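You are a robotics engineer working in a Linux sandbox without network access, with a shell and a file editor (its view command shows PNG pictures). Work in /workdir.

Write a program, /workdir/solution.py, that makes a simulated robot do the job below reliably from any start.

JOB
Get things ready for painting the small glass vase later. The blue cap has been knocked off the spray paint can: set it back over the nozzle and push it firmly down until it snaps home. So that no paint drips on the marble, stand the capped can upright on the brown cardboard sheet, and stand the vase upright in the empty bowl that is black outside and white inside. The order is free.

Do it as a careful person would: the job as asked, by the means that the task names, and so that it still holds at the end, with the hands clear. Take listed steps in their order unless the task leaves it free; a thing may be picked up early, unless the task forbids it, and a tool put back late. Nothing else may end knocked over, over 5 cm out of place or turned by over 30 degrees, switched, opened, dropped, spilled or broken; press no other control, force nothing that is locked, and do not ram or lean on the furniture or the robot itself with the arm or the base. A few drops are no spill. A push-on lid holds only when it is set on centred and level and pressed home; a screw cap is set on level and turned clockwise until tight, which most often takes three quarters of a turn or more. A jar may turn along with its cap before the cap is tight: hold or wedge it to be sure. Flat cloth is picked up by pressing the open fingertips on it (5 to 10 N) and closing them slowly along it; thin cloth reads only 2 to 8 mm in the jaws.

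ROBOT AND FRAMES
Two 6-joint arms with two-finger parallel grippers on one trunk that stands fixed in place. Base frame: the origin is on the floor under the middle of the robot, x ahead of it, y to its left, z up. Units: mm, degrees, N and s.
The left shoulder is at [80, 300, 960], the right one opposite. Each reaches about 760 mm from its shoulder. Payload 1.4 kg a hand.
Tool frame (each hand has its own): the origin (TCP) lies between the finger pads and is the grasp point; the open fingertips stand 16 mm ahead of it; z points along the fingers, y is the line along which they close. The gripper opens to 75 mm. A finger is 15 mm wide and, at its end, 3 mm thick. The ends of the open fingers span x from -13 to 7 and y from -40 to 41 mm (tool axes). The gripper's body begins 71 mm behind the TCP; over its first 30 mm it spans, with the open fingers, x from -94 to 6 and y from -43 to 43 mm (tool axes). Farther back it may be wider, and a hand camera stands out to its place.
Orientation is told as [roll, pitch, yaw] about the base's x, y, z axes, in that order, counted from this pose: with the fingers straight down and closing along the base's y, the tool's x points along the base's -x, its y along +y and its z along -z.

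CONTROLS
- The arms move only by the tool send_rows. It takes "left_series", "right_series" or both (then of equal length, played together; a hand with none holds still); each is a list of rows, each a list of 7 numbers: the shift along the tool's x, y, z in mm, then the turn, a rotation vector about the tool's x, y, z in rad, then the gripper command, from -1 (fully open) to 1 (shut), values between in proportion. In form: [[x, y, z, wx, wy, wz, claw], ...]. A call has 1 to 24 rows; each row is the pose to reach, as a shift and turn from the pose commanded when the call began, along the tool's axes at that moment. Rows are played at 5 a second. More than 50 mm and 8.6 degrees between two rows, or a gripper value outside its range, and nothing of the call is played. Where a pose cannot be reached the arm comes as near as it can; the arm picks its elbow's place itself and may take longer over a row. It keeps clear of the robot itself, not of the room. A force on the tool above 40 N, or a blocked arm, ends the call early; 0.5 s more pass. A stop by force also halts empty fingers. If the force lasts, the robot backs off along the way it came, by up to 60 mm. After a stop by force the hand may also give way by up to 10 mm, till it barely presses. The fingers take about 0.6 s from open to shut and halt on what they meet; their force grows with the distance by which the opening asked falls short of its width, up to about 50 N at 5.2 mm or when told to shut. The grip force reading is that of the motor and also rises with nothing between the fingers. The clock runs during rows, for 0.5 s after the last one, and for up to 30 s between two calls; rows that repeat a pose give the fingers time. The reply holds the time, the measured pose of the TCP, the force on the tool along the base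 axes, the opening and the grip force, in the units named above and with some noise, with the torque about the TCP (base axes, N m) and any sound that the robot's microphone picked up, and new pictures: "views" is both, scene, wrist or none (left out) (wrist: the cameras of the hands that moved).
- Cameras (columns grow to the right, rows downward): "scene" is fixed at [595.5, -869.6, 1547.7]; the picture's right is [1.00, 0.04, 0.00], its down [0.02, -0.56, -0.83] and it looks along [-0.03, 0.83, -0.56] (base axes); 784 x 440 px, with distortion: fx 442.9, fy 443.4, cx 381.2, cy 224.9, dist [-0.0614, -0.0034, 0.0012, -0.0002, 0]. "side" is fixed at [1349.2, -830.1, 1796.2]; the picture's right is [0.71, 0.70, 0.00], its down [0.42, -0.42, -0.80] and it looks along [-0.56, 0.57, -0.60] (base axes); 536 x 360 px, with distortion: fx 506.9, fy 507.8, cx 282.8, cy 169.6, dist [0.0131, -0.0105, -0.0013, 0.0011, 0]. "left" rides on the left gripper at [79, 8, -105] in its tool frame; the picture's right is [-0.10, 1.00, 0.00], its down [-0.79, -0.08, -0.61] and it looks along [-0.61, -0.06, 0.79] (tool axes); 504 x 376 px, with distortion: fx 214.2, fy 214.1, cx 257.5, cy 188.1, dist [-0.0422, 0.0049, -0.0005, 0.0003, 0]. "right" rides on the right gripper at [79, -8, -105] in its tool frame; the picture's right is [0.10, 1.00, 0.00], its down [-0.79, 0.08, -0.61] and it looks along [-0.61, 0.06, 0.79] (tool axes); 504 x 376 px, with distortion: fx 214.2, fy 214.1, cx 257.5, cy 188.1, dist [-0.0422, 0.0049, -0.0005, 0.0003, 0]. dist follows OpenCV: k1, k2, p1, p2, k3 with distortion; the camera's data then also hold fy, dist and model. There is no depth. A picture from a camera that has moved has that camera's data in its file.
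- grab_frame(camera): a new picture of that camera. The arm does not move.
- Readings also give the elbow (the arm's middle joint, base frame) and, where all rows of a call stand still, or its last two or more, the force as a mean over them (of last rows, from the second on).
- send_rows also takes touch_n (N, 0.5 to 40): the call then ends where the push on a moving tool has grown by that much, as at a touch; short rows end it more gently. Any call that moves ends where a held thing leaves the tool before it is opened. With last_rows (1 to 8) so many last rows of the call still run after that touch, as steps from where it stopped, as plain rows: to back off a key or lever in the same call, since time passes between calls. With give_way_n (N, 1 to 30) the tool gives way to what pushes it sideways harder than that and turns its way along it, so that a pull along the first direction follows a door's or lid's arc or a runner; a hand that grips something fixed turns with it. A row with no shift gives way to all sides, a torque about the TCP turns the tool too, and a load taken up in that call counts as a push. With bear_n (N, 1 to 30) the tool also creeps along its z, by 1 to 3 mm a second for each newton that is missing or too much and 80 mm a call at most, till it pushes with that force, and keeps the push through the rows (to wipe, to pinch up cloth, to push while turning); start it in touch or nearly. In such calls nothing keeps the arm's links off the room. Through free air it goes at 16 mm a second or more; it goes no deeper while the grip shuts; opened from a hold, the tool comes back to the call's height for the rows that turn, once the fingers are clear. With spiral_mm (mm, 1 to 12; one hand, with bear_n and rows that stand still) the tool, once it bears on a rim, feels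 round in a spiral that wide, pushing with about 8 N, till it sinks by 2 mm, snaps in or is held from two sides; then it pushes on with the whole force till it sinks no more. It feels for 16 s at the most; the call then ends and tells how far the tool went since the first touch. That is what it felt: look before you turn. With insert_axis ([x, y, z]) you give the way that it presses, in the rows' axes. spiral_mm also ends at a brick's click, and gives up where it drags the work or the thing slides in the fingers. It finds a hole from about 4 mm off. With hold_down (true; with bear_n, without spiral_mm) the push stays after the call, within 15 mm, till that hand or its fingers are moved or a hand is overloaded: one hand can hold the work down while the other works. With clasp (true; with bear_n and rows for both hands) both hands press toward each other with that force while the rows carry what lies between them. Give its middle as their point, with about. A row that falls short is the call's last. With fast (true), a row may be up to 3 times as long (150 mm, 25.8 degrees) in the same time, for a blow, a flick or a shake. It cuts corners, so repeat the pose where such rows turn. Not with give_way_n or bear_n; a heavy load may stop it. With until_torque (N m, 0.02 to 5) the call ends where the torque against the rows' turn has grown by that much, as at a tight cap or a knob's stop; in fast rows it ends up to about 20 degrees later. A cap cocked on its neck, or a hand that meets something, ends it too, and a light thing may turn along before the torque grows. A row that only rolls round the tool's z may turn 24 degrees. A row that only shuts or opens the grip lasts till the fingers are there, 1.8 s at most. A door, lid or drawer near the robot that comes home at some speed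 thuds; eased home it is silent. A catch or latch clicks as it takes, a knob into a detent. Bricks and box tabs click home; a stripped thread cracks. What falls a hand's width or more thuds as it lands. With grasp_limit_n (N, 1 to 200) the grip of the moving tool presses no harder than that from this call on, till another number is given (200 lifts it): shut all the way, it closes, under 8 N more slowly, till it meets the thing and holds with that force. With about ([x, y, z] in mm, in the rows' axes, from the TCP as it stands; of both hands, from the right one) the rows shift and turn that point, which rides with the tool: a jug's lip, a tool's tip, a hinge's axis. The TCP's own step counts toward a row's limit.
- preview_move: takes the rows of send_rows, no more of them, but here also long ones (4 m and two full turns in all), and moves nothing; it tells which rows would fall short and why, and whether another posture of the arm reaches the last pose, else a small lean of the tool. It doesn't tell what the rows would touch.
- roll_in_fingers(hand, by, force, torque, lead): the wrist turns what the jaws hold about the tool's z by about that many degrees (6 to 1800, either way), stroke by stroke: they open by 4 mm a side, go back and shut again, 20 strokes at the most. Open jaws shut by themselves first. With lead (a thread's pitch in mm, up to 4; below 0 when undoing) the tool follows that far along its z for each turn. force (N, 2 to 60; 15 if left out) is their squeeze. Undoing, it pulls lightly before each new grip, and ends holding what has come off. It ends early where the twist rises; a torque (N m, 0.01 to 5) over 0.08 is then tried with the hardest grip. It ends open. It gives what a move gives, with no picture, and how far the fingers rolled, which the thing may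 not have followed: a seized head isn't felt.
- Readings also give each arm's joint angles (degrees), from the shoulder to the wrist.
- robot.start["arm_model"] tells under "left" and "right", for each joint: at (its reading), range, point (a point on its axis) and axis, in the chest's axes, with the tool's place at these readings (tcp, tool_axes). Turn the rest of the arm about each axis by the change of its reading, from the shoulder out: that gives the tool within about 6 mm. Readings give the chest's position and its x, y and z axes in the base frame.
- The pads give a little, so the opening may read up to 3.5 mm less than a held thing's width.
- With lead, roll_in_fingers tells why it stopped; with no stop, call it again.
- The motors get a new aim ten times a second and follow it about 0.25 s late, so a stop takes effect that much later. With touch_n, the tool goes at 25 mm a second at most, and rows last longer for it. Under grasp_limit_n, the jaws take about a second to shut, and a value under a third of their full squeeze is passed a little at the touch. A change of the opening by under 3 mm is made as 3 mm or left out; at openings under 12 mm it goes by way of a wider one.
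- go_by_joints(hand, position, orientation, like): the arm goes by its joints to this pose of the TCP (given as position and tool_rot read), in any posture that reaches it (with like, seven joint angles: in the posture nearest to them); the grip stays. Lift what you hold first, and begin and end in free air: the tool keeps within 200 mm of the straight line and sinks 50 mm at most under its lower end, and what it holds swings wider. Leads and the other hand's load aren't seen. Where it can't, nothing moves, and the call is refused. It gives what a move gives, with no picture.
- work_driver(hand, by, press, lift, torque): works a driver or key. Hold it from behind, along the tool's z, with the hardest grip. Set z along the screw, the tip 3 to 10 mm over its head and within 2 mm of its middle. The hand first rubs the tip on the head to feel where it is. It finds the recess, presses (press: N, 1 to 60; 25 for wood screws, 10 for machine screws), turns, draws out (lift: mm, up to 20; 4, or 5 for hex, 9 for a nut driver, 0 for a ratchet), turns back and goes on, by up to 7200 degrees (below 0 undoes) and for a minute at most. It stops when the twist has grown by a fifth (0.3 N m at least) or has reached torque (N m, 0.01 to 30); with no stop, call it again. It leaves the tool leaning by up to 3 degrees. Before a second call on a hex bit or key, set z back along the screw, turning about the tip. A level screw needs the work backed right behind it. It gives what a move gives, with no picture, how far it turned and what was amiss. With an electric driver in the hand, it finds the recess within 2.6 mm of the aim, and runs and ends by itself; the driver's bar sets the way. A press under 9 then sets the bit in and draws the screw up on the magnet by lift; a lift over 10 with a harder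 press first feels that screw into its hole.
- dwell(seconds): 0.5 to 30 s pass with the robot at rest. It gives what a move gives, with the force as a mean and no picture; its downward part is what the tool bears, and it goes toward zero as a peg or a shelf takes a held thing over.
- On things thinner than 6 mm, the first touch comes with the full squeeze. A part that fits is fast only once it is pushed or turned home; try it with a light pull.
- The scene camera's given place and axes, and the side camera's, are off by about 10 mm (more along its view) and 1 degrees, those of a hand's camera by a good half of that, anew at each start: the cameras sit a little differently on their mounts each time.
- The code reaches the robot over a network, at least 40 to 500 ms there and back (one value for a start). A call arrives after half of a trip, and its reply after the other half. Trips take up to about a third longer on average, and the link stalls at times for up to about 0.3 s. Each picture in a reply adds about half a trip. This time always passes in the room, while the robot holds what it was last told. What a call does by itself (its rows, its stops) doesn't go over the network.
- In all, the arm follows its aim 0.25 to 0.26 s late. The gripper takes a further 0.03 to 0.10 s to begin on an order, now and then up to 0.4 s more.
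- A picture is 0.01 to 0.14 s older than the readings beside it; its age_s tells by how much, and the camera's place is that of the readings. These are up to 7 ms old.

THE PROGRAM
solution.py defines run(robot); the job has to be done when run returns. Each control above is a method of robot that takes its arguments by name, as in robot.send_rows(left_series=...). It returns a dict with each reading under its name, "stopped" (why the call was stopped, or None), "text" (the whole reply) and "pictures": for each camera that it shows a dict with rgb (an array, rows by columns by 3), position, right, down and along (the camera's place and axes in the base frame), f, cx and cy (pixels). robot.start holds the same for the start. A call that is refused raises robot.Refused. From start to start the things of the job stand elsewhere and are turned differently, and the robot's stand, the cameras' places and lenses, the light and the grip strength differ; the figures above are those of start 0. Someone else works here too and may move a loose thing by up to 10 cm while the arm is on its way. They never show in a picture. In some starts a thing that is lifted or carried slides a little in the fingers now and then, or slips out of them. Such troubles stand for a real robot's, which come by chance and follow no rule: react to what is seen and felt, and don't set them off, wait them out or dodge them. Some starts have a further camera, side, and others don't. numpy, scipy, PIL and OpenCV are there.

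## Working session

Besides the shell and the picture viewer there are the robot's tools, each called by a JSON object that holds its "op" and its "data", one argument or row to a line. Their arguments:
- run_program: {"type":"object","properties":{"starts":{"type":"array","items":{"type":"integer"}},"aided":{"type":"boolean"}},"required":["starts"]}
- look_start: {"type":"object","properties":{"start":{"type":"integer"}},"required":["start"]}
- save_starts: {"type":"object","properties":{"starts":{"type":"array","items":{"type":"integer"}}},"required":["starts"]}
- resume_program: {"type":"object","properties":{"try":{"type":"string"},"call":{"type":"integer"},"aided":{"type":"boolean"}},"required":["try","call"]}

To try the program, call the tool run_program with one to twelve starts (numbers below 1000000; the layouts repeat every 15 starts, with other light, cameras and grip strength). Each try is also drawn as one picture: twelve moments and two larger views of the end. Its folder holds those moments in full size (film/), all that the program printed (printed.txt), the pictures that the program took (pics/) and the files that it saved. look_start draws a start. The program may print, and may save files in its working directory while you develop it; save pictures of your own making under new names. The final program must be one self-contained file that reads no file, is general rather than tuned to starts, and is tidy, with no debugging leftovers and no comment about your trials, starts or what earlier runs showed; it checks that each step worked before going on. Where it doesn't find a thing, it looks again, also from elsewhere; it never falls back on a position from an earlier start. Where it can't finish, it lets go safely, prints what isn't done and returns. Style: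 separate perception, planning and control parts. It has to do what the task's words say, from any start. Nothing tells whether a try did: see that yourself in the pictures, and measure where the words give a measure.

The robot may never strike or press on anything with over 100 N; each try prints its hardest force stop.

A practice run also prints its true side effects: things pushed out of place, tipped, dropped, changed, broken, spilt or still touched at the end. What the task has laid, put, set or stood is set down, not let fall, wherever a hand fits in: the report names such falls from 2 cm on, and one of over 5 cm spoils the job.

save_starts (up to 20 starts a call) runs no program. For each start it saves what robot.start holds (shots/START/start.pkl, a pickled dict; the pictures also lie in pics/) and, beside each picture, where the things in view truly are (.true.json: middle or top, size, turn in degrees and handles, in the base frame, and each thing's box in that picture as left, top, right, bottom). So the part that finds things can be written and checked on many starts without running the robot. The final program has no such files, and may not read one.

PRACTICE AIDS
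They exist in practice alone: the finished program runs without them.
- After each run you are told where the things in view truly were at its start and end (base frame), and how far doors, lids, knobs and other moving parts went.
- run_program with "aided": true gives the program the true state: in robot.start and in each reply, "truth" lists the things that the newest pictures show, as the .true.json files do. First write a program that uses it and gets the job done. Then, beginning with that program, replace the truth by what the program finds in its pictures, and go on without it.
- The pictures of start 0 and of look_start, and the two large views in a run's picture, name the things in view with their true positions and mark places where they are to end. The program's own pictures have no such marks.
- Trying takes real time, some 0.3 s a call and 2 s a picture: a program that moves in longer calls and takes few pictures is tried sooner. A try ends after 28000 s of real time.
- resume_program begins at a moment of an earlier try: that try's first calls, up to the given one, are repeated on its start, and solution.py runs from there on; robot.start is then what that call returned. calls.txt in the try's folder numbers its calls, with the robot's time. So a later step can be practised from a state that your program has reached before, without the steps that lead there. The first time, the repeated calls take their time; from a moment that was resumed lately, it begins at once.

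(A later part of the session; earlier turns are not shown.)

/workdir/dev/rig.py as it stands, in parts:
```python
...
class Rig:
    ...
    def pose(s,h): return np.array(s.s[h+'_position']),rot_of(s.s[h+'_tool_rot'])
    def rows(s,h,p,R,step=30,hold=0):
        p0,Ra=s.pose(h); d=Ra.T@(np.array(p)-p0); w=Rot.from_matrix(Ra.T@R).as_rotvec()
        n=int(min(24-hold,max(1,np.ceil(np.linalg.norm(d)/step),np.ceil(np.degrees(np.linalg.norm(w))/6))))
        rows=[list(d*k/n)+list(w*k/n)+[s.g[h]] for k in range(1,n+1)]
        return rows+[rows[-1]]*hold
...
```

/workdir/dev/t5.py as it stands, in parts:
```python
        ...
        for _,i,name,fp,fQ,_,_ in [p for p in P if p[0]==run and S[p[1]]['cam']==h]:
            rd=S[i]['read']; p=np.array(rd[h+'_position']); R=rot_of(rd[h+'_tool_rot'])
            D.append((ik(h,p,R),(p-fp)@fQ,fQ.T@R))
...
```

```bash
cd /workdir/dev; cat > p0_head.py <<'E'
"""Cap the spray can, stand it on the cardboard sheet and stand the glass vase in the bowl.

The parts, in order: geometry, perception, planning, control and the job itself.
Units are mm, degrees, N and s; places are in the robot's base frame.
"""
from collections import namedtuple
from functools import cached_property

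import cv2
import numpy as np
from scipy.ndimage import gaussian_filter1d
from scipy.optimize import least_squares
from scipy.spatial.transform import Rotation

# ======================================================================================
# Geometry
# ======================================================================================

HANDS = ("left", "right")
UP = np.array([0.0, 0.0, 1.0])
FINGERS_DOWN = np.diag([-1.0, 1.0, -1.0])
MIRROR = np.diag([1.0, -1.0, 1.0])

Pose = namedtuple("Pose", "p R")


def unit(v):
    return v / (np.linalg.norm(v, axis=-1, keepdims=True) + 1e-12)


def turn(rotation_vector):
    return Rotation.from_rotvec(rotation_vector).as_matrix()


def turn_of(matrix):
    return Rotation.from_matrix(matrix).as_rotvec()


def euler(axes, angles):
    return Rotation.from_euler(axes, angles, degrees=True).as_matrix()


def heading(azimuth):
    return np.array([np.cos(np.radians(azimuth)), np.sin(np.radians(azimuth)), 0.0])


def tool_axes(azimuth, pitch):
    """Level jaws, the fingers raised from straight down by `pitch` towards `azimuth`."""
    return euler("ZY", [azimuth, -pitch]) @ FINGERS_DOWN


def righting(axis):
    """The smallest turn that makes `axis` point up."""
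    w = np.cross(axis, UP)
    return turn(unit(w) * np.arctan2(np.linalg.norm(w), axis[2]))


def lean(pose):
    return np.degrees(np.arccos(np.clip(pose.R[2, 2], -1, 1)))


def gap(a, b):
    """Distance as seen from above."""
    return np.hypot(a[0] - b[0], a[1] - b[1])


def compose(outer, inner):
    return Pose(outer.p + outer.R @ inner.p, outer.R @ inner.R)


def relative(frame, pose):
    return Pose((pose.p - frame.p) @ frame.R, frame.R.T @ pose.R)


def standing(x, y, z):
    return Pose(np.array([x, y, z], float), np.eye(3))


class Linkage:
    """One arm's kinematics; the left arm is the mirror image of the right."""

    BASE = np.array([60.0, -300.0, 960.0])
    SHOULDER, UPPER_ARM, FOREARM, WRIST, FOREARM_BEND = 20.0, 264.0, 252.3, 74.0, 13.76
    TCP = np.array([43.9, 0.0, 166.2])
    LOW = np.array([-148.0, -88.0, 20.0, -88.0, 2.0, -118.0])
    HIGH = np.array([173.0, 118.0, 175.0, 88.0, 178.0, 118.0])

    def __init__(self, hand):
        self.flip = MIRROR if hand == "left" else np.eye(3)
        self.base = self.flip @ self.BASE

    def forward(self, q):
        upper, fore = np.radians([q[1], q[1] + q[2] - self.FOREARM_BEND])
        reach = self.SHOULDER + self.UPPER_ARM * np.sin(upper) + self.FOREARM * np.sin(fore)
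        rise = self.UPPER_ARM * np.cos(upper) + self.FOREARM * np.cos(fore)
        wrist = euler("ZY", [q[0], q[1] + q[2] + q[3] - 180])
        R = wrist @ euler("XZ", [90 - q[4], -q[5]]) @ FINGERS_DOWN
        p = self.BASE + reach * heading(q[0]) + rise * UP - self.WRIST * wrist[:, 2] + R @ self.TCP
        return Pose(self.flip @ p, self.flip @ R @ self.flip)

    def inverse(self, pose):
        """Joint angles for a pose; beyond the arm's length those of the stretched arm."""
        R = self.flip @ pose.R @ self.flip
        centre = self.flip @ pose.p - R @ self.TCP - self.BASE
        yaw = np.degrees(np.arctan2(centre[1], centre[0]))
        in_plane = euler("z", -yaw) @ R @ FINGERS_DOWN
        pitch, swing, roll = Rotation.from_matrix(in_plane).as_euler("YXZ", degrees=True)
        x = np.hypot(*centre[:2]) - self.SHOULDER + self.WRIST * np.sin(np.radians(pitch))
        z = centre[2] + self.WRIST * np.cos(np.radians(pitch))
        a, b = self.UPPER_ARM, self.FOREARM
        bend = np.arccos(np.clip((x * x + z * z - a * a - b * b) / (2 * a * b), -1, 1))
        shoulder = np.degrees(np.arctan2(x, z) - np.arctan2(b * np.sin(bend), a + b * np.cos(bend)))
        elbow = np.degrees(bend) + self.FOREARM_BEND
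        return np.array([yaw, shoulder, elbow, pitch + 180 - shoulder - elbow, 90 - swing, -roll])

    def slack(self, pose):
        """Degrees left to the nearest joint stop; negative where the pose is out of reach."""
        q = self.inverse(pose)
        return min((q - self.LOW).min(), (self.HIGH - q).min())

    def true_pose(self, read, error):
        """Where the tool is, given its reading and the arm's error (6 joint offsets, 3 shifts)."""
        q = self.inverse(read)
        ideal, bent = self.forward(q), self.forward(q + error[:6])
        return Pose(read.p + bent.p - ideal.p + error[6:], bent.R)

    def reading_for(self, pose, error):
        """What the arm reads when the tool truly is at `pose`."""
        return self.true_pose(Pose(pose.p - error[6:], pose.R), np.r_[-error[:6], 0, 0, 0])


LINKAGE = {hand: Linkage(hand) for hand in HANDS}


E
cat > p1_see.py <<'E'
# ======================================================================================
# Perception: pictures, shapes, and fitting the one to the other
# ======================================================================================

BLUE, BRIGHT, DARK, BROWN, ANY = range(5)  # what lies on the inner side of an edge
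COLOUR_MIX = np.array([[-3, 0, 3], [1, 1, 1], [-1, -1, -1], [2.5, 2, -3], [0, 0, 0]]) / 3


def sample(image, uv):
    """Interpolated values of an image at an array of pixel positions."""
    flat = uv.reshape(-1, 2).astype(np.float32)
    padded = np.concatenate([flat, np.zeros((-len(flat) % 1024 + 1024, 2), np.float32)])
    values = cv2.remap(image, padded.reshape(-1, 1024, 2), None, cv2.INTER_LINEAR,
                       borderMode=cv2.BORDER_REPLICATE)
    return values.reshape(len(padded), -1)[:len(flat)].reshape(uv.shape[:-1] + image.shape[2:])


class View:
    """A picture with its lens and the pose of its camera (axes: right, down, along)."""

    def __init__(self, camera, picture, read=None):
        self.camera = camera
        self.rgb = np.asarray(picture["rgb"], np.float32)
        self.size = np.array(self.rgb.shape[1::-1])
        self.focal = np.array([picture["f"], picture.get("fy", picture["f"])])
        self.centre = np.array([picture["cx"], picture["cy"]])
        self.lens = np.array(picture.get("dist", np.zeros(5)), float)
        axes = np.array([picture["right"], picture["down"], picture["along"]], float).T
        self.stated = Pose(np.array(picture["position"], float), turn(turn_of(axes)))
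        self.pose = self.stated
        self.read = read  # a hand camera's tool pose, as the arm read it
        self.gripper = None  # mask of the hand's own gripper in its picture

    def project(self, points, pose=None):
        eye, axes = pose or self.pose
        local = (points - eye) @ axes
        depth = np.maximum(local[..., 2], 1e-3)
        x, y = np.clip(local[..., 0] / depth, -2, 2), np.clip(local[..., 1] / depth, -2, 2)
        k1, k2, p1, p2, k3 = self.lens
        r2 = x * x + y * y
        radial = 1 + r2 * (k1 + r2 * (k2 + r2 * k3))
        bent = [x * radial + 2 * p1 * x * y + p2 * (r2 + 2 * x * x),
                y * radial + 2 * p2 * x * y + p1 * (r2 + 2 * y * y)]
        return np.stack(bent, -1) * self.focal + self.centre

    def shows(self, points, uv):
        """Which points are inside the picture and not behind the hand's own gripper."""
        inside = ((uv > 3) & (uv < self.size - 4)).all(-1)
        if self.gripper is None:
            return inside
        beyond = (points - self.pose.p) @ self.pose.R[:, 2] > 150
        return inside & ~(beyond & (sample(self.gripper, uv) > 0))

    def pixels_per_mm(self, point):
        return self.focal[0] / max((point - self.pose.p) @ self.pose.R[:, 2], 80.0)

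    @cached_property
    def colours(self):
        """For each colour an image that steps by about 1 at its edges, and where it shows."""
        r, g, b = np.moveaxis(cv2.GaussianBlur(self.rgb, (0, 0), 0.8), -1, 0)
        cool = (b - r) / (b + r + 20)
        pale = np.minimum(np.minimum(r, g), b)
        brown = (np.clip((-cool - 0.03) / 0.08, 0, 1) * np.clip((cool + 0.36) / 0.06, 0, 1)
                 * np.clip((g - 65) / 25, 0, 1) * (g > 0.7 * r))
        return {BLUE: (cool / 0.2, cool > 0.13),
                BRIGHT: (np.log(pale + 15) / 0.6, (pale > 70) & (abs(cool) < 0.16)),
                BROWN: (brown, brown > 0.5)}

    def grain(self, blur):
        """The direction of lines at each pixel, as cosine and sine of twice their normal's angle."""
        smooth = cv2.GaussianBlur(self.rgb, (0, 0), 0.6)
        gx, gy = (cv2.Scharr(smooth, -1, *order) / 32 for order in ((1, 0), (0, 1)))
        xx, yy, xy = (cv2.GaussianBlur(v.mean(-1), (0, 0), 0.7) for v in (gx * gx, gy * gy, gx * gy))
        direction = np.stack([xx - yy, 2 * xy], -1) / (xx + yy + 6)[..., None]
        return cv2.GaussianBlur(direction, (0, 0), blur)


class Lathe:
    """The edges that a round thing shows: side outlines, and circles about its z axis."""

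    SIDE, CORNER, PAINT, RIM = range(4)

    def __init__(self, spacing):
        self.spacing, self.rows = spacing, []

    def side(self, z0, r0, z1, r1, colour):
        slope = np.arctan2(r0 - r1, z1 - z0)
        count = max(1, round(np.hypot(z1 - z0, r1 - r0) / self.spacing))
        for t in (np.arange(count) + 0.5) / count:
            for sign in (-1, 1):
                self.rows.append((self.SIDE, z0 + t * (z1 - z0), r0 + t * (r1 - r0), sign,
                                  slope, slope, slope, colour))
        return self

    def circle(self, kind, z, r, outward, colour, below=0.0, above=0.0):
        """`outward`, `below` and `above`: slopes of the edge's outer side and of the walls there."""
        count = round(2 * np.pi * r / self.spacing)
        for angle in (np.arange(count) + 0.5) / count * 2 * np.pi:
            self.rows.append((kind, z, r, angle, below, above, outward, colour))
        return self

    def body(self, profile, colour):
        """The whole outline of a profile of (height, radius) pairs."""
        z, r = np.array(profile, float).T
        slopes = np.r_[-np.pi / 2, np.arctan2(-np.diff(r), np.diff(z)), np.pi / 2]
        for i, (below, above) in enumerate(zip(slopes, slopes[1:])):
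            if above > below:
                self.circle(self.CORNER, z[i], r[i], (below + above) / 2, colour, below, above)
            if i:
                self.side(z[i - 1], r[i - 1], z[i], r[i], colour)
        return self

    def band(self, z0, z1, r, colour):
        self.circle(self.PAINT, z0, r, -np.pi / 2, colour).circle(self.PAINT, z1, r, np.pi / 2, colour)
        return self.side(z0 + 1, r, z1 - 1, r, colour)

    @cached_property
    def columns(self):
        return np.array(self.rows).T

    @cached_property
    def colour(self):
        return self.columns[7].astype(int)

    def outline(self, eye):
        """Points, tangents, outward directions and visibility of the edges, for one or many eyes."""
        kind, z, r, angle, below, above, outward, _ = self.columns
        distance, height = np.hypot(eye[..., :1], eye[..., 1:2]) + 1e-6, eye[..., 2:] - z
        is_side = kind == self.SIDE
        grazing = (r - np.tan(below * is_side) * height) / distance
        angle = np.where(is_side, angle * np.arccos(np.clip(grazing, -1, 1)), angle)
        across, length = distance * np.cos(angle) - r, np.hypot(distance, height)
        lower, upper = ((np.cos(s) * across + np.sin(s) * height) / length for s in (below, above))
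        seen = np.select([is_side, kind == self.CORNER, kind == self.PAINT],
                         [abs(grazing) < 1, lower * upper < 0, lower > 0.12], True)
        angle = angle + np.arctan2(eye[..., 1:2], eye[..., :1])
        radial = np.stack([np.cos(angle), np.sin(angle), np.zeros_like(angle)], -1)
        upward = UP * np.cos(below)[:, None] - radial * np.sin(below)[:, None]
        return (radial * r[:, None] + UP * z[:, None],
                np.where(is_side[:, None], upward, np.cross(UP, radial)),
                radial * np.cos(outward)[:, None] + UP * np.sin(outward)[:, None], seen)


class Wire:
    """The edges of a thing whose outline is a fixed set of lines, with its outside to their right."""

    def __init__(self, lines, eye, colour, spacing):
        points, tangents = [], []
        for line in map(np.array, lines):
            for a, b in zip(line, line[1:]):
                count = max(1, int(np.linalg.norm(b - a) / spacing))
                points += [a + (b - a) * (k + 0.5) / count for k in range(count)]
                tangents += [b - a] * count
        self.points, self.tangents = np.array(points), np.array(tangents)
        self.outward = np.cross(self.points - eye, self.tangents)
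        self.colour = np.full(len(points), colour)

    def outline(self, eye):
        return self.points, self.tangents, self.outward, np.ones(len(self.points), bool)


Thing = namedtuple("Thing", "name radius height colour anchors coarse fine")

CAN_RADIUS, CAN_BANDS = 32.87, ((7.9, 25.0), (128.5, 148.1))
CAP_PROFILE = ((0, 33.75), (42.5, 32.55), (46.2, 30.4))
VASE_PROFILE = ((0, 22), (10, 31.5), (33, 34.3), (58, 26.5), (78, 14.3), (108, 14.3), (116, 18.8))
BOWL_RIM = (68.0, 73.9)
SHEET_SIZE = np.array([360.0, 300.0, 3.5])
COUNTER_HEIGHT = 910.0


def can_edges(spacing, label=False):
    shape = Lathe(spacing)
    for band in CAN_BANDS:
        shape.band(*band, CAN_RADIUS, BLUE)
    if label:
        shape.side(CAN_BANDS[0][1] + 3, CAN_RADIUS, CAN_BANDS[1][0] - 3, CAN_RADIUS, ANY)
    return shape


def vase_edges(spacing):
    return Lathe(spacing).body(VASE_PROFILE[:-1], ANY).side(
        *VASE_PROFILE[-2], *VASE_PROFILE[-1], ANY).circle(Lathe.RIM, *VASE_PROFILE[-1], 0, ANY)


def sheet_edges(spacing):
    corners = np.array([(1, 1), (-1, 1), (-1, -1), (1, -1), (1, 1)]) * SHEET_SIZE[:2] / 2
    return Wire([np.c_[corners, np.full(5, SHEET_SIZE[2])]], 1e4 * -UP, BROWN, spacing)


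def finger_lines(hand, opening):
    """The outline of the fingers and of the slide in front of them, in the tool frame."""
    finger = [(-38, 0, -24), (-5.5, 0, 13), (7.3, 0, 15.5), (7.3, 2.9, 12), (7.3, 7.2, -13.3),
              (7.3, 25, -55.3)]
    shift = np.array([0, opening / 2, 0])
    plain = (np.array(finger + [(7.3, 25.1, -63), (-18.5, 25.1, -63)]) + shift) @ MIRROR
    sliding = np.array(finger + [(7.3, 25, -72)])[::-1] + shift
    slide = np.array([(7.4, -3, -65.1), (7.4, -25, -65.1)]) + shift
    lines = [plain, sliding, slide]
    return lines if hand == "left" else [line[::-1] @ MIRROR for line in lines]


CAN = Thing("can", 33, 192, BLUE, (16, 138), can_edges(8), can_edges(2, label=True))
CAP = Thing("cap", 34, 46, BLUE, (23,), *(Lathe(s).body(CAP_PROFILE, BLUE) for s in (7, 2)))
BOWL = Thing("bowl", 75, 68, BRIGHT, (68,),
             *(Lathe(s).circle(Lathe.RIM, *BOWL_RIM, 0, BRIGHT) for s in (12, 4)))
VASE = Thing("vase", 35, 116, ANY, (), vase_edges(6), vase_edges(2))
SHEET = Thing("sheet", 180, 4, BROWN, (), sheet_edges(25), sheet_edges(8))

Fit = namedtuple("Fit", "pose support points pixels normals weights")


def edge_normals(view, points, tangents, outward):
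    """Unit normals, in the picture, of edges given in space; they point away from the thing."""
    normal = np.cross(points - view.pose.p, tangents)
    normal = normal * np.sign((normal * outward).sum(-1, keepdims=True))
    return unit(normal @ view.pose.R[:, :2])


def nearest_edges(view, uv, normals, colour, scatter):
    """How far along each normal the likeliest edge lies, and how strong it is."""
    span = 2.5 * scatter + 2
    steps = np.arange(-span, span + 0.01, 0.5)
    line, sideways = uv[:, None] + steps[:, None] * normals[:, None], normals[:, None, ::-1] * [1, -1]
    profile = sum(sample(view.rgb, line + k * sideways) for k in (-0.7, 0, 0.7)) / 3
    drop = -2 * gaussian_filter1d(profile, 1.4, axis=1, order=1, mode="nearest")
    drop = np.where((colour == ANY)[:, None], np.sqrt((drop ** 2).mean(-1)),
                    (drop * COLOUR_MIX[colour][:, None]).sum(-1))
    before, here, after = drop[:, :-2], drop[:, 1:-1], drop[:, 2:]
    merit = here * ((here > before) & (here >= after) & (here > 0))
    merit *= np.exp(-0.5 * (steps[1:-1] / (1.5 * scatter)) ** 2)
    pick = np.arange(len(uv)), merit.argmax(1)
    bend = np.minimum(before[pick] - 2 * here[pick] + after[pick], -1e-6)
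    offset = steps[1:-1][pick[1]] + np.clip(0.25 * (before[pick] - after[pick]) / bend, -0.5, 0.5)
    return offset, np.where(merit[pick] > 0, here[pick], 0)


def fit_pose(view, shape, guess, shift, tilt, pivot=np.zeros(3), scatters=(3, 2, 1.5, 1, 0.7, 0.7),
             start=None):
    """Move a shape till its edges lie on the picture's.

    `shift` (mm) and `tilt` (degrees, about `pivot`) tell how well `guess` is known. The support of
    the result is the share of the edges in view that were found.
    """
    prior = np.diag(np.r_[np.broadcast_to(shift, 3), np.radians(np.broadcast_to(tilt, 3))] ** -2.0)
    p, R = start or guess
    for scatter in scatters:
        local, tangents, outward, seen = shape.outline((view.pose.p - p) @ R)
        points = local @ R.T + p
        uv = view.project(points)
        shown = seen & view.shows(points, uv)
        if shown.sum() < max(10, 0.3 * seen.sum()):
            return None
        points, uv = points[shown], uv[shown]
        normals = edge_normals(view, points, tangents[shown] @ R.T, outward[shown] @ R.T)
        offset, strength = nearest_edges(view, uv, normals, shape.colour[shown], scatter)
        centre = p + R @ pivot
        by_shift = np.stack([((view.project(points + 0.1 * e) - uv) * normals).sum(-1) / 0.1
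                             for e in np.eye(3)], -1)
        jacobian = np.c_[by_shift, np.cross(points - centre, by_shift)]
        strayed = np.r_[centre - guess.p - guess.R @ pivot, turn_of(R @ guess.R.T)]
        miss = offset
        for _ in range(3):
            weights = strength ** 2 / (strength ** 2 + 36) / (1 + (miss / scatter) ** 2) ** 2
            weighted = jacobian.T * weights / max(scatter, 1) ** 2
            step = np.linalg.solve(weighted @ jacobian + prior, weighted @ offset - prior @ strayed)
            miss = offset - jacobian @ step
        R = turn(step[3:]) @ R
        p = centre + step[:3] - R @ pivot
    found = (abs(miss) < 1) & (strength > 4)
    return Fit(Pose(p, R), found.mean(), local[shown][found],
               (uv + offset[:, None] * normals)[found], normals[found], weights[found])


def outline_scores(view, thing, places, step, axes=np.eye(3)):
    """How well the picture shows the thing's outline at each place: about 0 for not, up to 1."""
    blur = max(0.5, 0.5 * step * view.pixels_per_mm(places.mean(0)))
    image = view.grain(blur) if thing.colour == ANY else view.colours[thing.colour][0]
    scores = []
    for chunk in np.array_split(places, 1 + len(places) // 1500):
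        local, tangents, outward, seen = thing.coarse.outline((view.pose.p - chunk) @ axes)
        points = local @ axes.T + chunk[:, None]
        uv = view.project(points)
        normals = edge_normals(view, points, tangents @ axes.T, outward @ axes.T)
        if thing.colour == ANY:
            nx, ny = np.moveaxis(normals, -1, 0)
            match = (sample(image, uv) * np.stack([nx * nx - ny * ny, 2 * nx * ny], -1)).sum(-1)
        else:
            across = (1.2 + blur) * normals
            match = np.clip(sample(image, uv - across) - sample(image, uv + across), -1, 1)
        shown = seen & view.shows(points, uv)
        scores.append((match * shown).sum(-1) / np.maximum(shown.sum(-1), 0.7 * seen.sum(-1) + 1))
    return np.concatenate(scores)


def lattice(low, high, step, heights):
    """Places `step` apart between two corners (x, y), at each of the heights."""
    xs, ys = (np.arange(a, b + step / 2, step) for a, b in zip(low, high))
    return np.stack(np.meshgrid(xs, ys, heights, indexing="ij"), -1).reshape(-1, 3)


def peaks(places, scores, count, apart):
    """Indices of the best places, no two of them closer than `apart`."""
    scores, best = scores.copy(), []
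    while len(best) < count and scores.max() > 0:
        best.append(scores.argmax())
        scores[np.linalg.norm(places - places[best[-1]], axis=1) < apart] = 0
    return best


def find_coloured(view, thing, low, high, level, doubt):
    """The best fit of an upright can, cap or bowl in an area, or None.

    `doubt` is how many degrees the camera's pose may be off.
    """
    middle = np.r_[(np.array(low) + high) / 2, level]
    slack = np.radians(doubt) * np.linalg.norm(middle - view.pose.p)
    heights = level + np.linspace(-1, 1, 1 + 2 * int(slack / 12 + 0.3))[::-1] * slack * (slack > 8.4)
    step = np.clip(2.5 / view.pixels_per_mm(middle), 4, 7)
    places = lattice(low, high, step, heights)
    mask = view.colours[thing.colour][1].astype(np.float32)
    front = unit((view.pose.p - places) * [1, 1, 0]) * thing.radius * (thing is CAN)
    places = places[np.any([sample(mask, view.project(places + front + z * UP)) > 0.5
                            for z in thing.anchors], axis=0)]
    if not len(places):
        return None
    scores = outline_scores(view, thing, places, step)
    fits = [fit_pose(view, thing.fine, standing(*places[i]), (15, 15, 2 + slack / 2), 0.3 + doubt / 2,
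                     pivot=UP * thing.height / 2)
            for i in peaks(places, scores, 4, 15) if scores[i] > 0.4]
    best = max(filter(None, fits), key=lambda fit: fit.support, default=None)
    return best if best and best.support > 0.55 else None


def find_glass(views, low, high, level):
    """Places, best first, where several views together show the vase, each with its mean score."""
    def total(places, step):
        return sum(outline_scores(view, VASE, places, step) for view in views) / len(views)

    places = lattice(low, high, 5, [level])
    found = []
    for i in peaks(places, total(places, 5), 3, 25):
        near = lattice(places[i, :2] - 7, places[i, :2] + 7, 1, [level])
        scores = total(near, 1)
        found.append((scores.max(), near[scores.argmax()]))
    return sorted(found, key=lambda item: -item[0])


def find_sheet(views, low, high, level):
    """The cardboard's pose, with its x axis along the long side, or None."""
    places = lattice(low, high, 10, [level])
    inner = lattice((-100, -100), (100, 100), 50, [0])
    share = [sample(view.colours[BROWN][0], view.project(places[:, None] + inner)).mean(-1)
             for view in views]
    places = places[np.max(share, axis=0) > 0.7]
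    if not len(places):
        return None
    turns = [euler("z", angle) for angle in range(0, 180, 4)]
    scores = np.array([sum(outline_scores(view, SHEET, places, 10, axes) for view in views)
                       for axes in turns])
    which, where = np.unravel_index(scores.argmax(), scores.shape)
    guess = Pose(places[where], turns[which])
    fits = [fit_pose(view, SHEET.fine, guess, (10, 10, 2), (0.4, 0.4, 3)) for view in views]
    best = max(filter(None, fits), key=lambda fit: len(fit.points), default=None)
    return best.pose if best and best.support > 0.4 else None


def find_mount(view, hand, opening):
    """A hand camera's true pose in the tool frame, from the fingers in its picture, or None."""
    stated = view.pose = relative(view.read, view.stated)
    fingers = Wire(finger_lines(hand, opening), stated.p, DARK, 2.5)
    fits = [fit_pose(view, fingers, standing(0, 0, 0), 10, 0.6, stated.p, (12, 8, 6, 4, 3, 2, 1.5, 1, 1),
                     start=standing(*(depth * stated.R[:, 2]))) for depth in (-12, 0, 12)]
    best = max(filter(None, fits), key=lambda fit: fit.support, default=None)
    return relative(best.pose, stated) if best and best.support > 0.75 else None


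def gripper_mask(view, hand, mount, opening):
    """Where the hand's own fingers and body cover its camera's picture."""
    mask = np.zeros(view.rgb.shape[:2], np.float32)
    body = np.array([(7, -45, -65), (7, 45, -65), (7, 45, -100), (-90, 45, -100), (-90, -45, -100),
                     (7, -45, -100)], float)
    for part in finger_lines(hand, opening)[:2] + [body]:
        corners = np.round(view.project(part, mount)).astype(np.int32)
        cv2.fillConvexPoly(mask, cv2.convexHull(corners), 1.0)
    return cv2.dilate(mask, np.ones((5, 5), np.uint8))


E
cat > build.sh <<'E'
cd /workdir/dev; cat p[0-9]_*.py > main.py
E
sh build.sh; cd ..; cat > dev/t7.py <<'E'
import sys,time; sys.path.insert(0,'/workdir/dev')
import pickle,json,glob
from main import *
np.set_printoptions(precision=1,suppress=True,linewidth=160)
N={'can':'spray paint can','cap':'lid','bowl':'cereal bowl','vase':'bud vase','sheet':'scrap cardboard sheet'}
t0=time.time(); ms=[]
for s in range(40):
    d=pickle.load(open(f'shots/{s}/start.pkl','rb')); th={}
    for f in glob.glob(f'shots/{s}/pics/*.true.json'):
        for t in json.load(open(f))['things']: th[t['name']]=t
    out=f'{s:2d} '
    for c in('scene','side'):
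        if c not in d['pictures']: continue
        v=View(c,d['pictures'][c]); out+=' | '
        for T in(CAN,CAP,BOWL):
            f=find_coloured(v,T,(330,-520),(880,450),910,1.5)
            out+=f"{T.name} {f.support:.2f} {gap(f.pose.p,th[N[T.name]]['centre']):3.0f} " if f else f'{T.name} ---      '
        f=find_sheet([v],(330,-600),(880,450),910); out+=f"sheet {gap(f.p,th[N['sheet']]['centre']):3.0f} {(np.degrees(np.arctan2(f.R[1,0],f.R[0,0]))-th[N['sheet']]['yaw']+90)%180-90:3.0f}" if f else 'sheet ---    '
    for h in HANDS:
        v=View(h,d['pictures'][h],Pose(np.array(d[h+'_position']),euler('xyz',d[h+'_tool_rot'])@FINGERS_DOWN)); out+=' M' if find_mount(v,h,75) else ' -'
    print(out)
print(time.time()-t0)
E
python3 dev/t7.py
```

```text
 0  | can 0.95   3 cap 1.00   8 bowl 1.00  10 sheet ---     | can 0.93  16 cap ---      bowl 1.00   5 sheet ---     M M
 1  | can 0.62   7 cap 0.65  12 bowl 1.00   8 sheet ---     | can 0.87  11 cap 1.00  15 bowl 1.00  14 sheet ---     - M
 2  | can 0.96  15 cap 1.00   8 bowl 1.00  12 sheet ---     | can 0.95   9 cap 0.55  33 bowl 1.00  33 sheet ---     - M
 3  | can 0.77   7 cap 0.76  19 bowl 1.00  16 sheet ---     | can 0.91  20 cap 1.00   8 bowl 1.00  10 sheet ---     M M
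 4  | can 0.90  23 cap 1.00  22 bowl 1.00  24 sheet ---     | can 0.91   8 cap 0.78  15 bowl 1.00   9 sheet ---     - -
 5  | can 0.91  16 cap 1.00  15 bowl 1.00  16 sheet ---     | can 0.90  19 cap 1.00  12 bowl 1.00  12 sheet ---     - -
 6  | can 0.88  19 cap 0.99  22 bowl 1.00  27 sheet ---     | can 0.88  11 cap 0.58   8 bowl 1.00  13 sheet ---     M M
 7  | can 0.90  28 cap ---      bowl 1.00  26 sheet ---     | can 0.92   7 cap 1.00   6 bowl 1.00   8 sheet ---     M M
 8  | can 0.93  21 cap 1.00  21 bowl 1.00  20 sheet ---     | can 0.91  13 cap 1.00  10 bowl 1.00  10 sheet ---     M M
 9  | can 0.87   9 cap 0.81  10 bowl 1.00  14 sheet ---     | can 0.89   6 cap 1.00   3 bowl 1.00   3 sheet ---     - M
10  | can 0.93  28 cap 1.00  22 bowl 0.93  25 sheet ---     | can 0.95  17 cap 0.66  67 bowl 0.85  29 sheet ---     - M
11  | can 0.94  24 cap 1.00  20 bowl 1.00  25 sheet ---     | can 0.93   9 cap 1.00  10 bowl 0.98   6 sheet ---     - -
12  | can 0.94  11 cap 1.00  12 bowl 1.00  12 sheet ---     | can 0.93   8 cap 1.00   8 bowl 1.00   8 sheet ---     - M
13  | can 0.92  20 cap 1.00  22 bowl 1.00  21 sheet ---     | can 0.94  30 cap 1.00  17 bowl 1.00  16 sheet ---     M M
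14  | can 0.95  22 cap 1.00  28 bowl 1.00  17 sheet ---     | can 0.92  13 cap 1.00  14 bowl 1.00  13 sheet ---     M M
15  | can 0.94  12 cap 1.00  12 bowl 1.00  15 sheet ---     | can 0.90  14 cap 1.00  17 bowl 1.00   9 sheet ---     M M
16  | can 0.93  12 cap 1.00  11 bowl 1.00   7 sheet ---     | can 0.87  10 cap 0.77   7 bowl 1.00   1 sheet ---     - M
17  | can 0.96  24 cap 1.00  16 bowl 1.00  24 sheet ---     | can 0.93   6 cap 1.00   3 bowl 0.98   2 sheet ---     - M
18  | can 0.80  12 cap 0.74  12 bowl 1.00  16 sheet ---     | can 0.93   4 cap 1.00   6 bowl 1.00   7 sheet ---     M M
19  | can 0.91  23 cap 1.00  23 bowl 1.00  24 sheet ---     | can 0.88   9 cap 1.00  11 bowl 1.00  11 sheet ---     - M
20  | can 0.90  30 cap 1.00  21 bowl 1.00  21 sheet ---     | can 0.77  11 cap 0.62   4 bowl 1.00  11 sheet ---     M -
21  | can 0.92  15 cap 1.00  15 bowl 1.00  17 sheet ---     | can 0.92  12 cap 1.00   6 bowl 1.00   7 sheet ---     M M
22  | can 0.89  28 cap 1.00  18 bowl 1.00  21 sheet ---     | can 0.93   6 cap 1.00   5 bowl 1.00   5 sheet ---     M M
23  | can 0.89  14 cap 1.00  23 bowl 1.00  18 sheet ---     | can 0.86  19 cap 0.65  28 bowl 1.00  25 sheet ---     M M
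24  | can 0.93   6 cap 0.59  30 bowl 1.00  16 sheet ---     | can 0.95   8 cap 1.00   9 bowl 1.00   8 sheet ---     - M
25  | can 0.93  10 cap 0.77   8 bowl 1.00   9 sheet ---     | can 0.94  21 cap 1.00  25 bowl 1.00  30 sheet ---     - -
26  | can 0.92  13 cap 0.71  15 bowl 1.00  17 sheet ---     | can 0.90   7 cap 1.00   5 bowl 1.00   5 sheet ---     - -
27  | can 0.95  10 cap 1.00   7 bowl 1.00   9 sheet ---     | can 0.92   9 cap ---      bowl 1.00   9 sheet ---     - M
28  | can 0.93  31 cap 1.00  31 bowl 1.00  30 sheet ---     | can 0.92  12 cap 1.00  12 bowl 1.00   9 sheet ---     M M
29  | can 0.92  11 cap 0.63  22 bowl 1.00   9 sheet ---     | can 0.93   3 cap 1.00   4 bowl 1.00   3 sheet ---     M M
30  | can 0.91  25 cap 1.00  24 bowl 1.00  29 sheet ---     | can 0.94  18 cap 1.00   9 bowl 1.00   9 sheet ---     M M
31  | can 0.58  12 cap ---      bowl 1.00  14 sheet ---     | can 0.92   7 cap 1.00   4 bowl 1.00   2 sheet ---     - -
32  | can 0.89  16 cap ---      bowl 1.00  18 sheet ---     | can 0.93   6 cap 1.00  14 bowl 0.99   7 sheet ---     - M
33  | can 0.90  20 cap 1.00  24 bowl 1.00  23 sheet ---     | can 0.90  12 cap ---      bowl 1.00  14 sheet ---     M M
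34  | can 0.87   9 cap 1.00  15 bowl 1.00  15 sheet ---     | can 0.75   2 cap 1.00   4 bowl 1.00   8 sheet ---     - -
35  | can 0.92  12 cap 1.00  13 bowl 1.00   8 sheet ---     | can 0.74  20 cap 1.00  21 bowl 1.00  13 sheet ---     M -
36  | can 0.92   9 cap 1.00   8 bowl 1.00  12 sheet ---     | can 0.91  14 cap 1.00   7 bowl 0.99   9 sheet ---     M M
37  | can 0.91  29 cap 1.00  26 bowl 1.00  17 sheet ---     | can 0.94  24 cap ---      bowl 1.00  44 sheet ---     M M
38  | can 0.88  14 cap 1.00  16 bowl 1.00  17 sheet ---     | can 0.89  12 cap 1.00  10 bowl 1.00  10 sheet ---     M M
39  | can 0.89  26 cap 1.00  16 bowl 1.00  13 sheet ---     | can 0.91  10 cap 1.00  14 bowl 1.00  11 sheet ---     - M
75.18305134773254
```

```bash
cd /workdir; sed -i 's/1e4 \* -UP/1e4 * UP/' dev/p1_see.py; python3 - <<'E'
import re
s=open('/workdir/dev/p1_see.py').read()
s=s.replace("""finger = [(-38, 0, -24), (-5.5, 0, 13), (7.3, 0, 15.5), (7.3, 2.9, 12), (7.3, 7.2, -13.3),
              (7.3, 25, -55.3)]""","""finger = [(-37.3, 1.2, -22.8), (-5.5, -0.2, 13), (7.3, 0.5, 15.2), (7.3, 2.9, 12.1),
              (7.3, 7.2, -13.3), (7.3, 24.9, -55.3)]""")
open('/workdir/dev/p1_see.py','w').write(s)
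E
sh dev/build.sh; cat > dev/dbg.py <<'E'
import sys; sys.path.insert(0,'/workdir/dev')
import pickle,json,glob,time
from main import *
np.set_printoptions(precision=1,suppress=True,linewidth=160)
N={'can':'spray paint can','cap':'lid','bowl':'cereal bowl','vase':'bud vase','sheet':'scrap cardboard sheet'}
def readpose(d,h): return Pose(np.array(d[h+'_position']),euler('xyz',d[h+'_tool_rot'])@FINGERS_DOWN)
def overlay(view,items,k=3,box=None):
    """items: (shape,pose,fit or None)"""
    im=cv2.resize(view.rgb.astype(np.uint8),None,fx=k,fy=k,interpolation=cv2.INTER_CUBIC)
    for shape,pose,fit in items:
        L,_,_,seen=shape.outline((view.pose.p-pose.p)@pose.R)
        for u,v in view.project(L[seen]@pose.R.T+pose.p): cv2.circle(im,(int((u+.5)*k),int((v+.5)*k)),1,(255,0,0),-1)
        if fit:
            for u,v in view.project(fit.points@pose.R.T+pose.p): cv2.circle(im,(int((u+.5)*k),int((v+.5)*k)),1,(0,255,0),-1)
    if box is not None:
        b=np.clip(np.array(box)*k,0,None).astype(int); im=im[b[1]:b[3],b[0]:b[2]]
    return np.ascontiguousarray((im[::-1,::-1] if view.camera in HANDS else im)[...,::-1])
E
cat > dev/t8.py <<'E'
from dbg import *
ims=[]
for r in(12,13,14):
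    S=pickle.load(open(f'/workdir/runs/005_start{r}/data.pkl','rb'))['shots']
    for s in S:
        h=s['cam']; v=View(h,s['pic'],readpose(s['read'],h)); o=s['read'][h+'_opening']
        if o<20: continue
        st=v.pose=relative(v.read,v.stated); W=Wire(finger_lines(h,o),st.p,DARK,2.5)
        f=max(filter(None,[fit_pose(v,W,standing(0,0,0),10,.6,st.p,(12,8,6,4,3,2,1.5,1,1),start=standing(*(d*st.R[:,2]))) for d in(-12,0,12)]),key=lambda f:f.support)
        m=relative(f.pose,st)
        if s['tag'] in('open','g-.4','look'): print(r,h,s['tag'],round(f.support,2),m.p-st.p,np.degrees(turn_of(m.R@st.R.T)),v.project(np.zeros(3),m))
        if s['tag']=='open' and r==13: ims.append(overlay(v,[(W,f.pose,f)],3,(50,140,470,340)))
cv2.imwrite('/workdir/pics/z.png',np.vstack(ims))
E
cd dev; python3 t8.py
```

```text
12 right open 0.94 [ 9.1 -2.6 -6.5] [-0.3  0.5  0.2] [259.  192.2]
12 right g-.4 0.94 [ 9.1 -2.3 -6.2] [-0.3  0.4  0.2] [259.  192.1]
12 left open 0.94 [-8.9  3.  12.2] [-0.5 -0.4  0.2] [248.4 185.4]
12 left g-.4 0.94 [-9.1  3.2 12.1] [-0.4 -0.3  0.2] [248.3 185.3]
12 right look 0.65 [ 8.8 -2.4 -6. ] [-0.3  0.4  0.1] [259.1 192. ]
12 left look 0.91 [-8.3  3.6 12.5] [-0.4 -0.4  0.3] [248.3 185.3]
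13 right open 0.93 [-1.9  2.1  5.2] [ 0.  -0.2 -0. ] [254.2 187.4]
13 right g-.4 0.94 [-2.   1.9  5.2] [-0.1 -0.2 -0.1] [254.3 187.4]
13 left open 0.94 [-2.8 -1.4  1.3] [ 0.1 -0.3 -0.3] [258.6 181.5]
13 left g-.4 0.94 [-2.8 -1.9  1.3] [-0.1 -0.3 -0.4] [258.7 181.4]
13 right look 0.74 [-1.9  2.1  5.7] [-0.1 -0.3 -0.1] [254.4 187.4]
13 left look 0.78 [-3. -2.  2.] [ 0.  -0.4 -0.4] [258.7 181.4]
14 right open 0.94 [1.3 3.1 1.9] [ 0.5  0.3 -0.3] [253.2 190.3]
14 right g-.4 0.94 [1.5 3.4 2.1] [ 0.4  0.2 -0.3] [253.2 190.2]
14 left open 0.94 [ 5.6 -4.4 -4.2] [-0.3  0.2  0.2] [264.4 188.8]
14 left g-.4 0.94 [ 5.5 -3.9 -3.9] [-0.2  0.2  0.2] [264.3 188.8]
14 right look 0.68 [0.7 2.4 2.1] [ 0.5  0.3 -0.3] [253.3 190.2]
14 left look 0.84 [ 5.4 -4.5 -3.2] [-0.3  0.2  0.1] [264.4 188.6]
```

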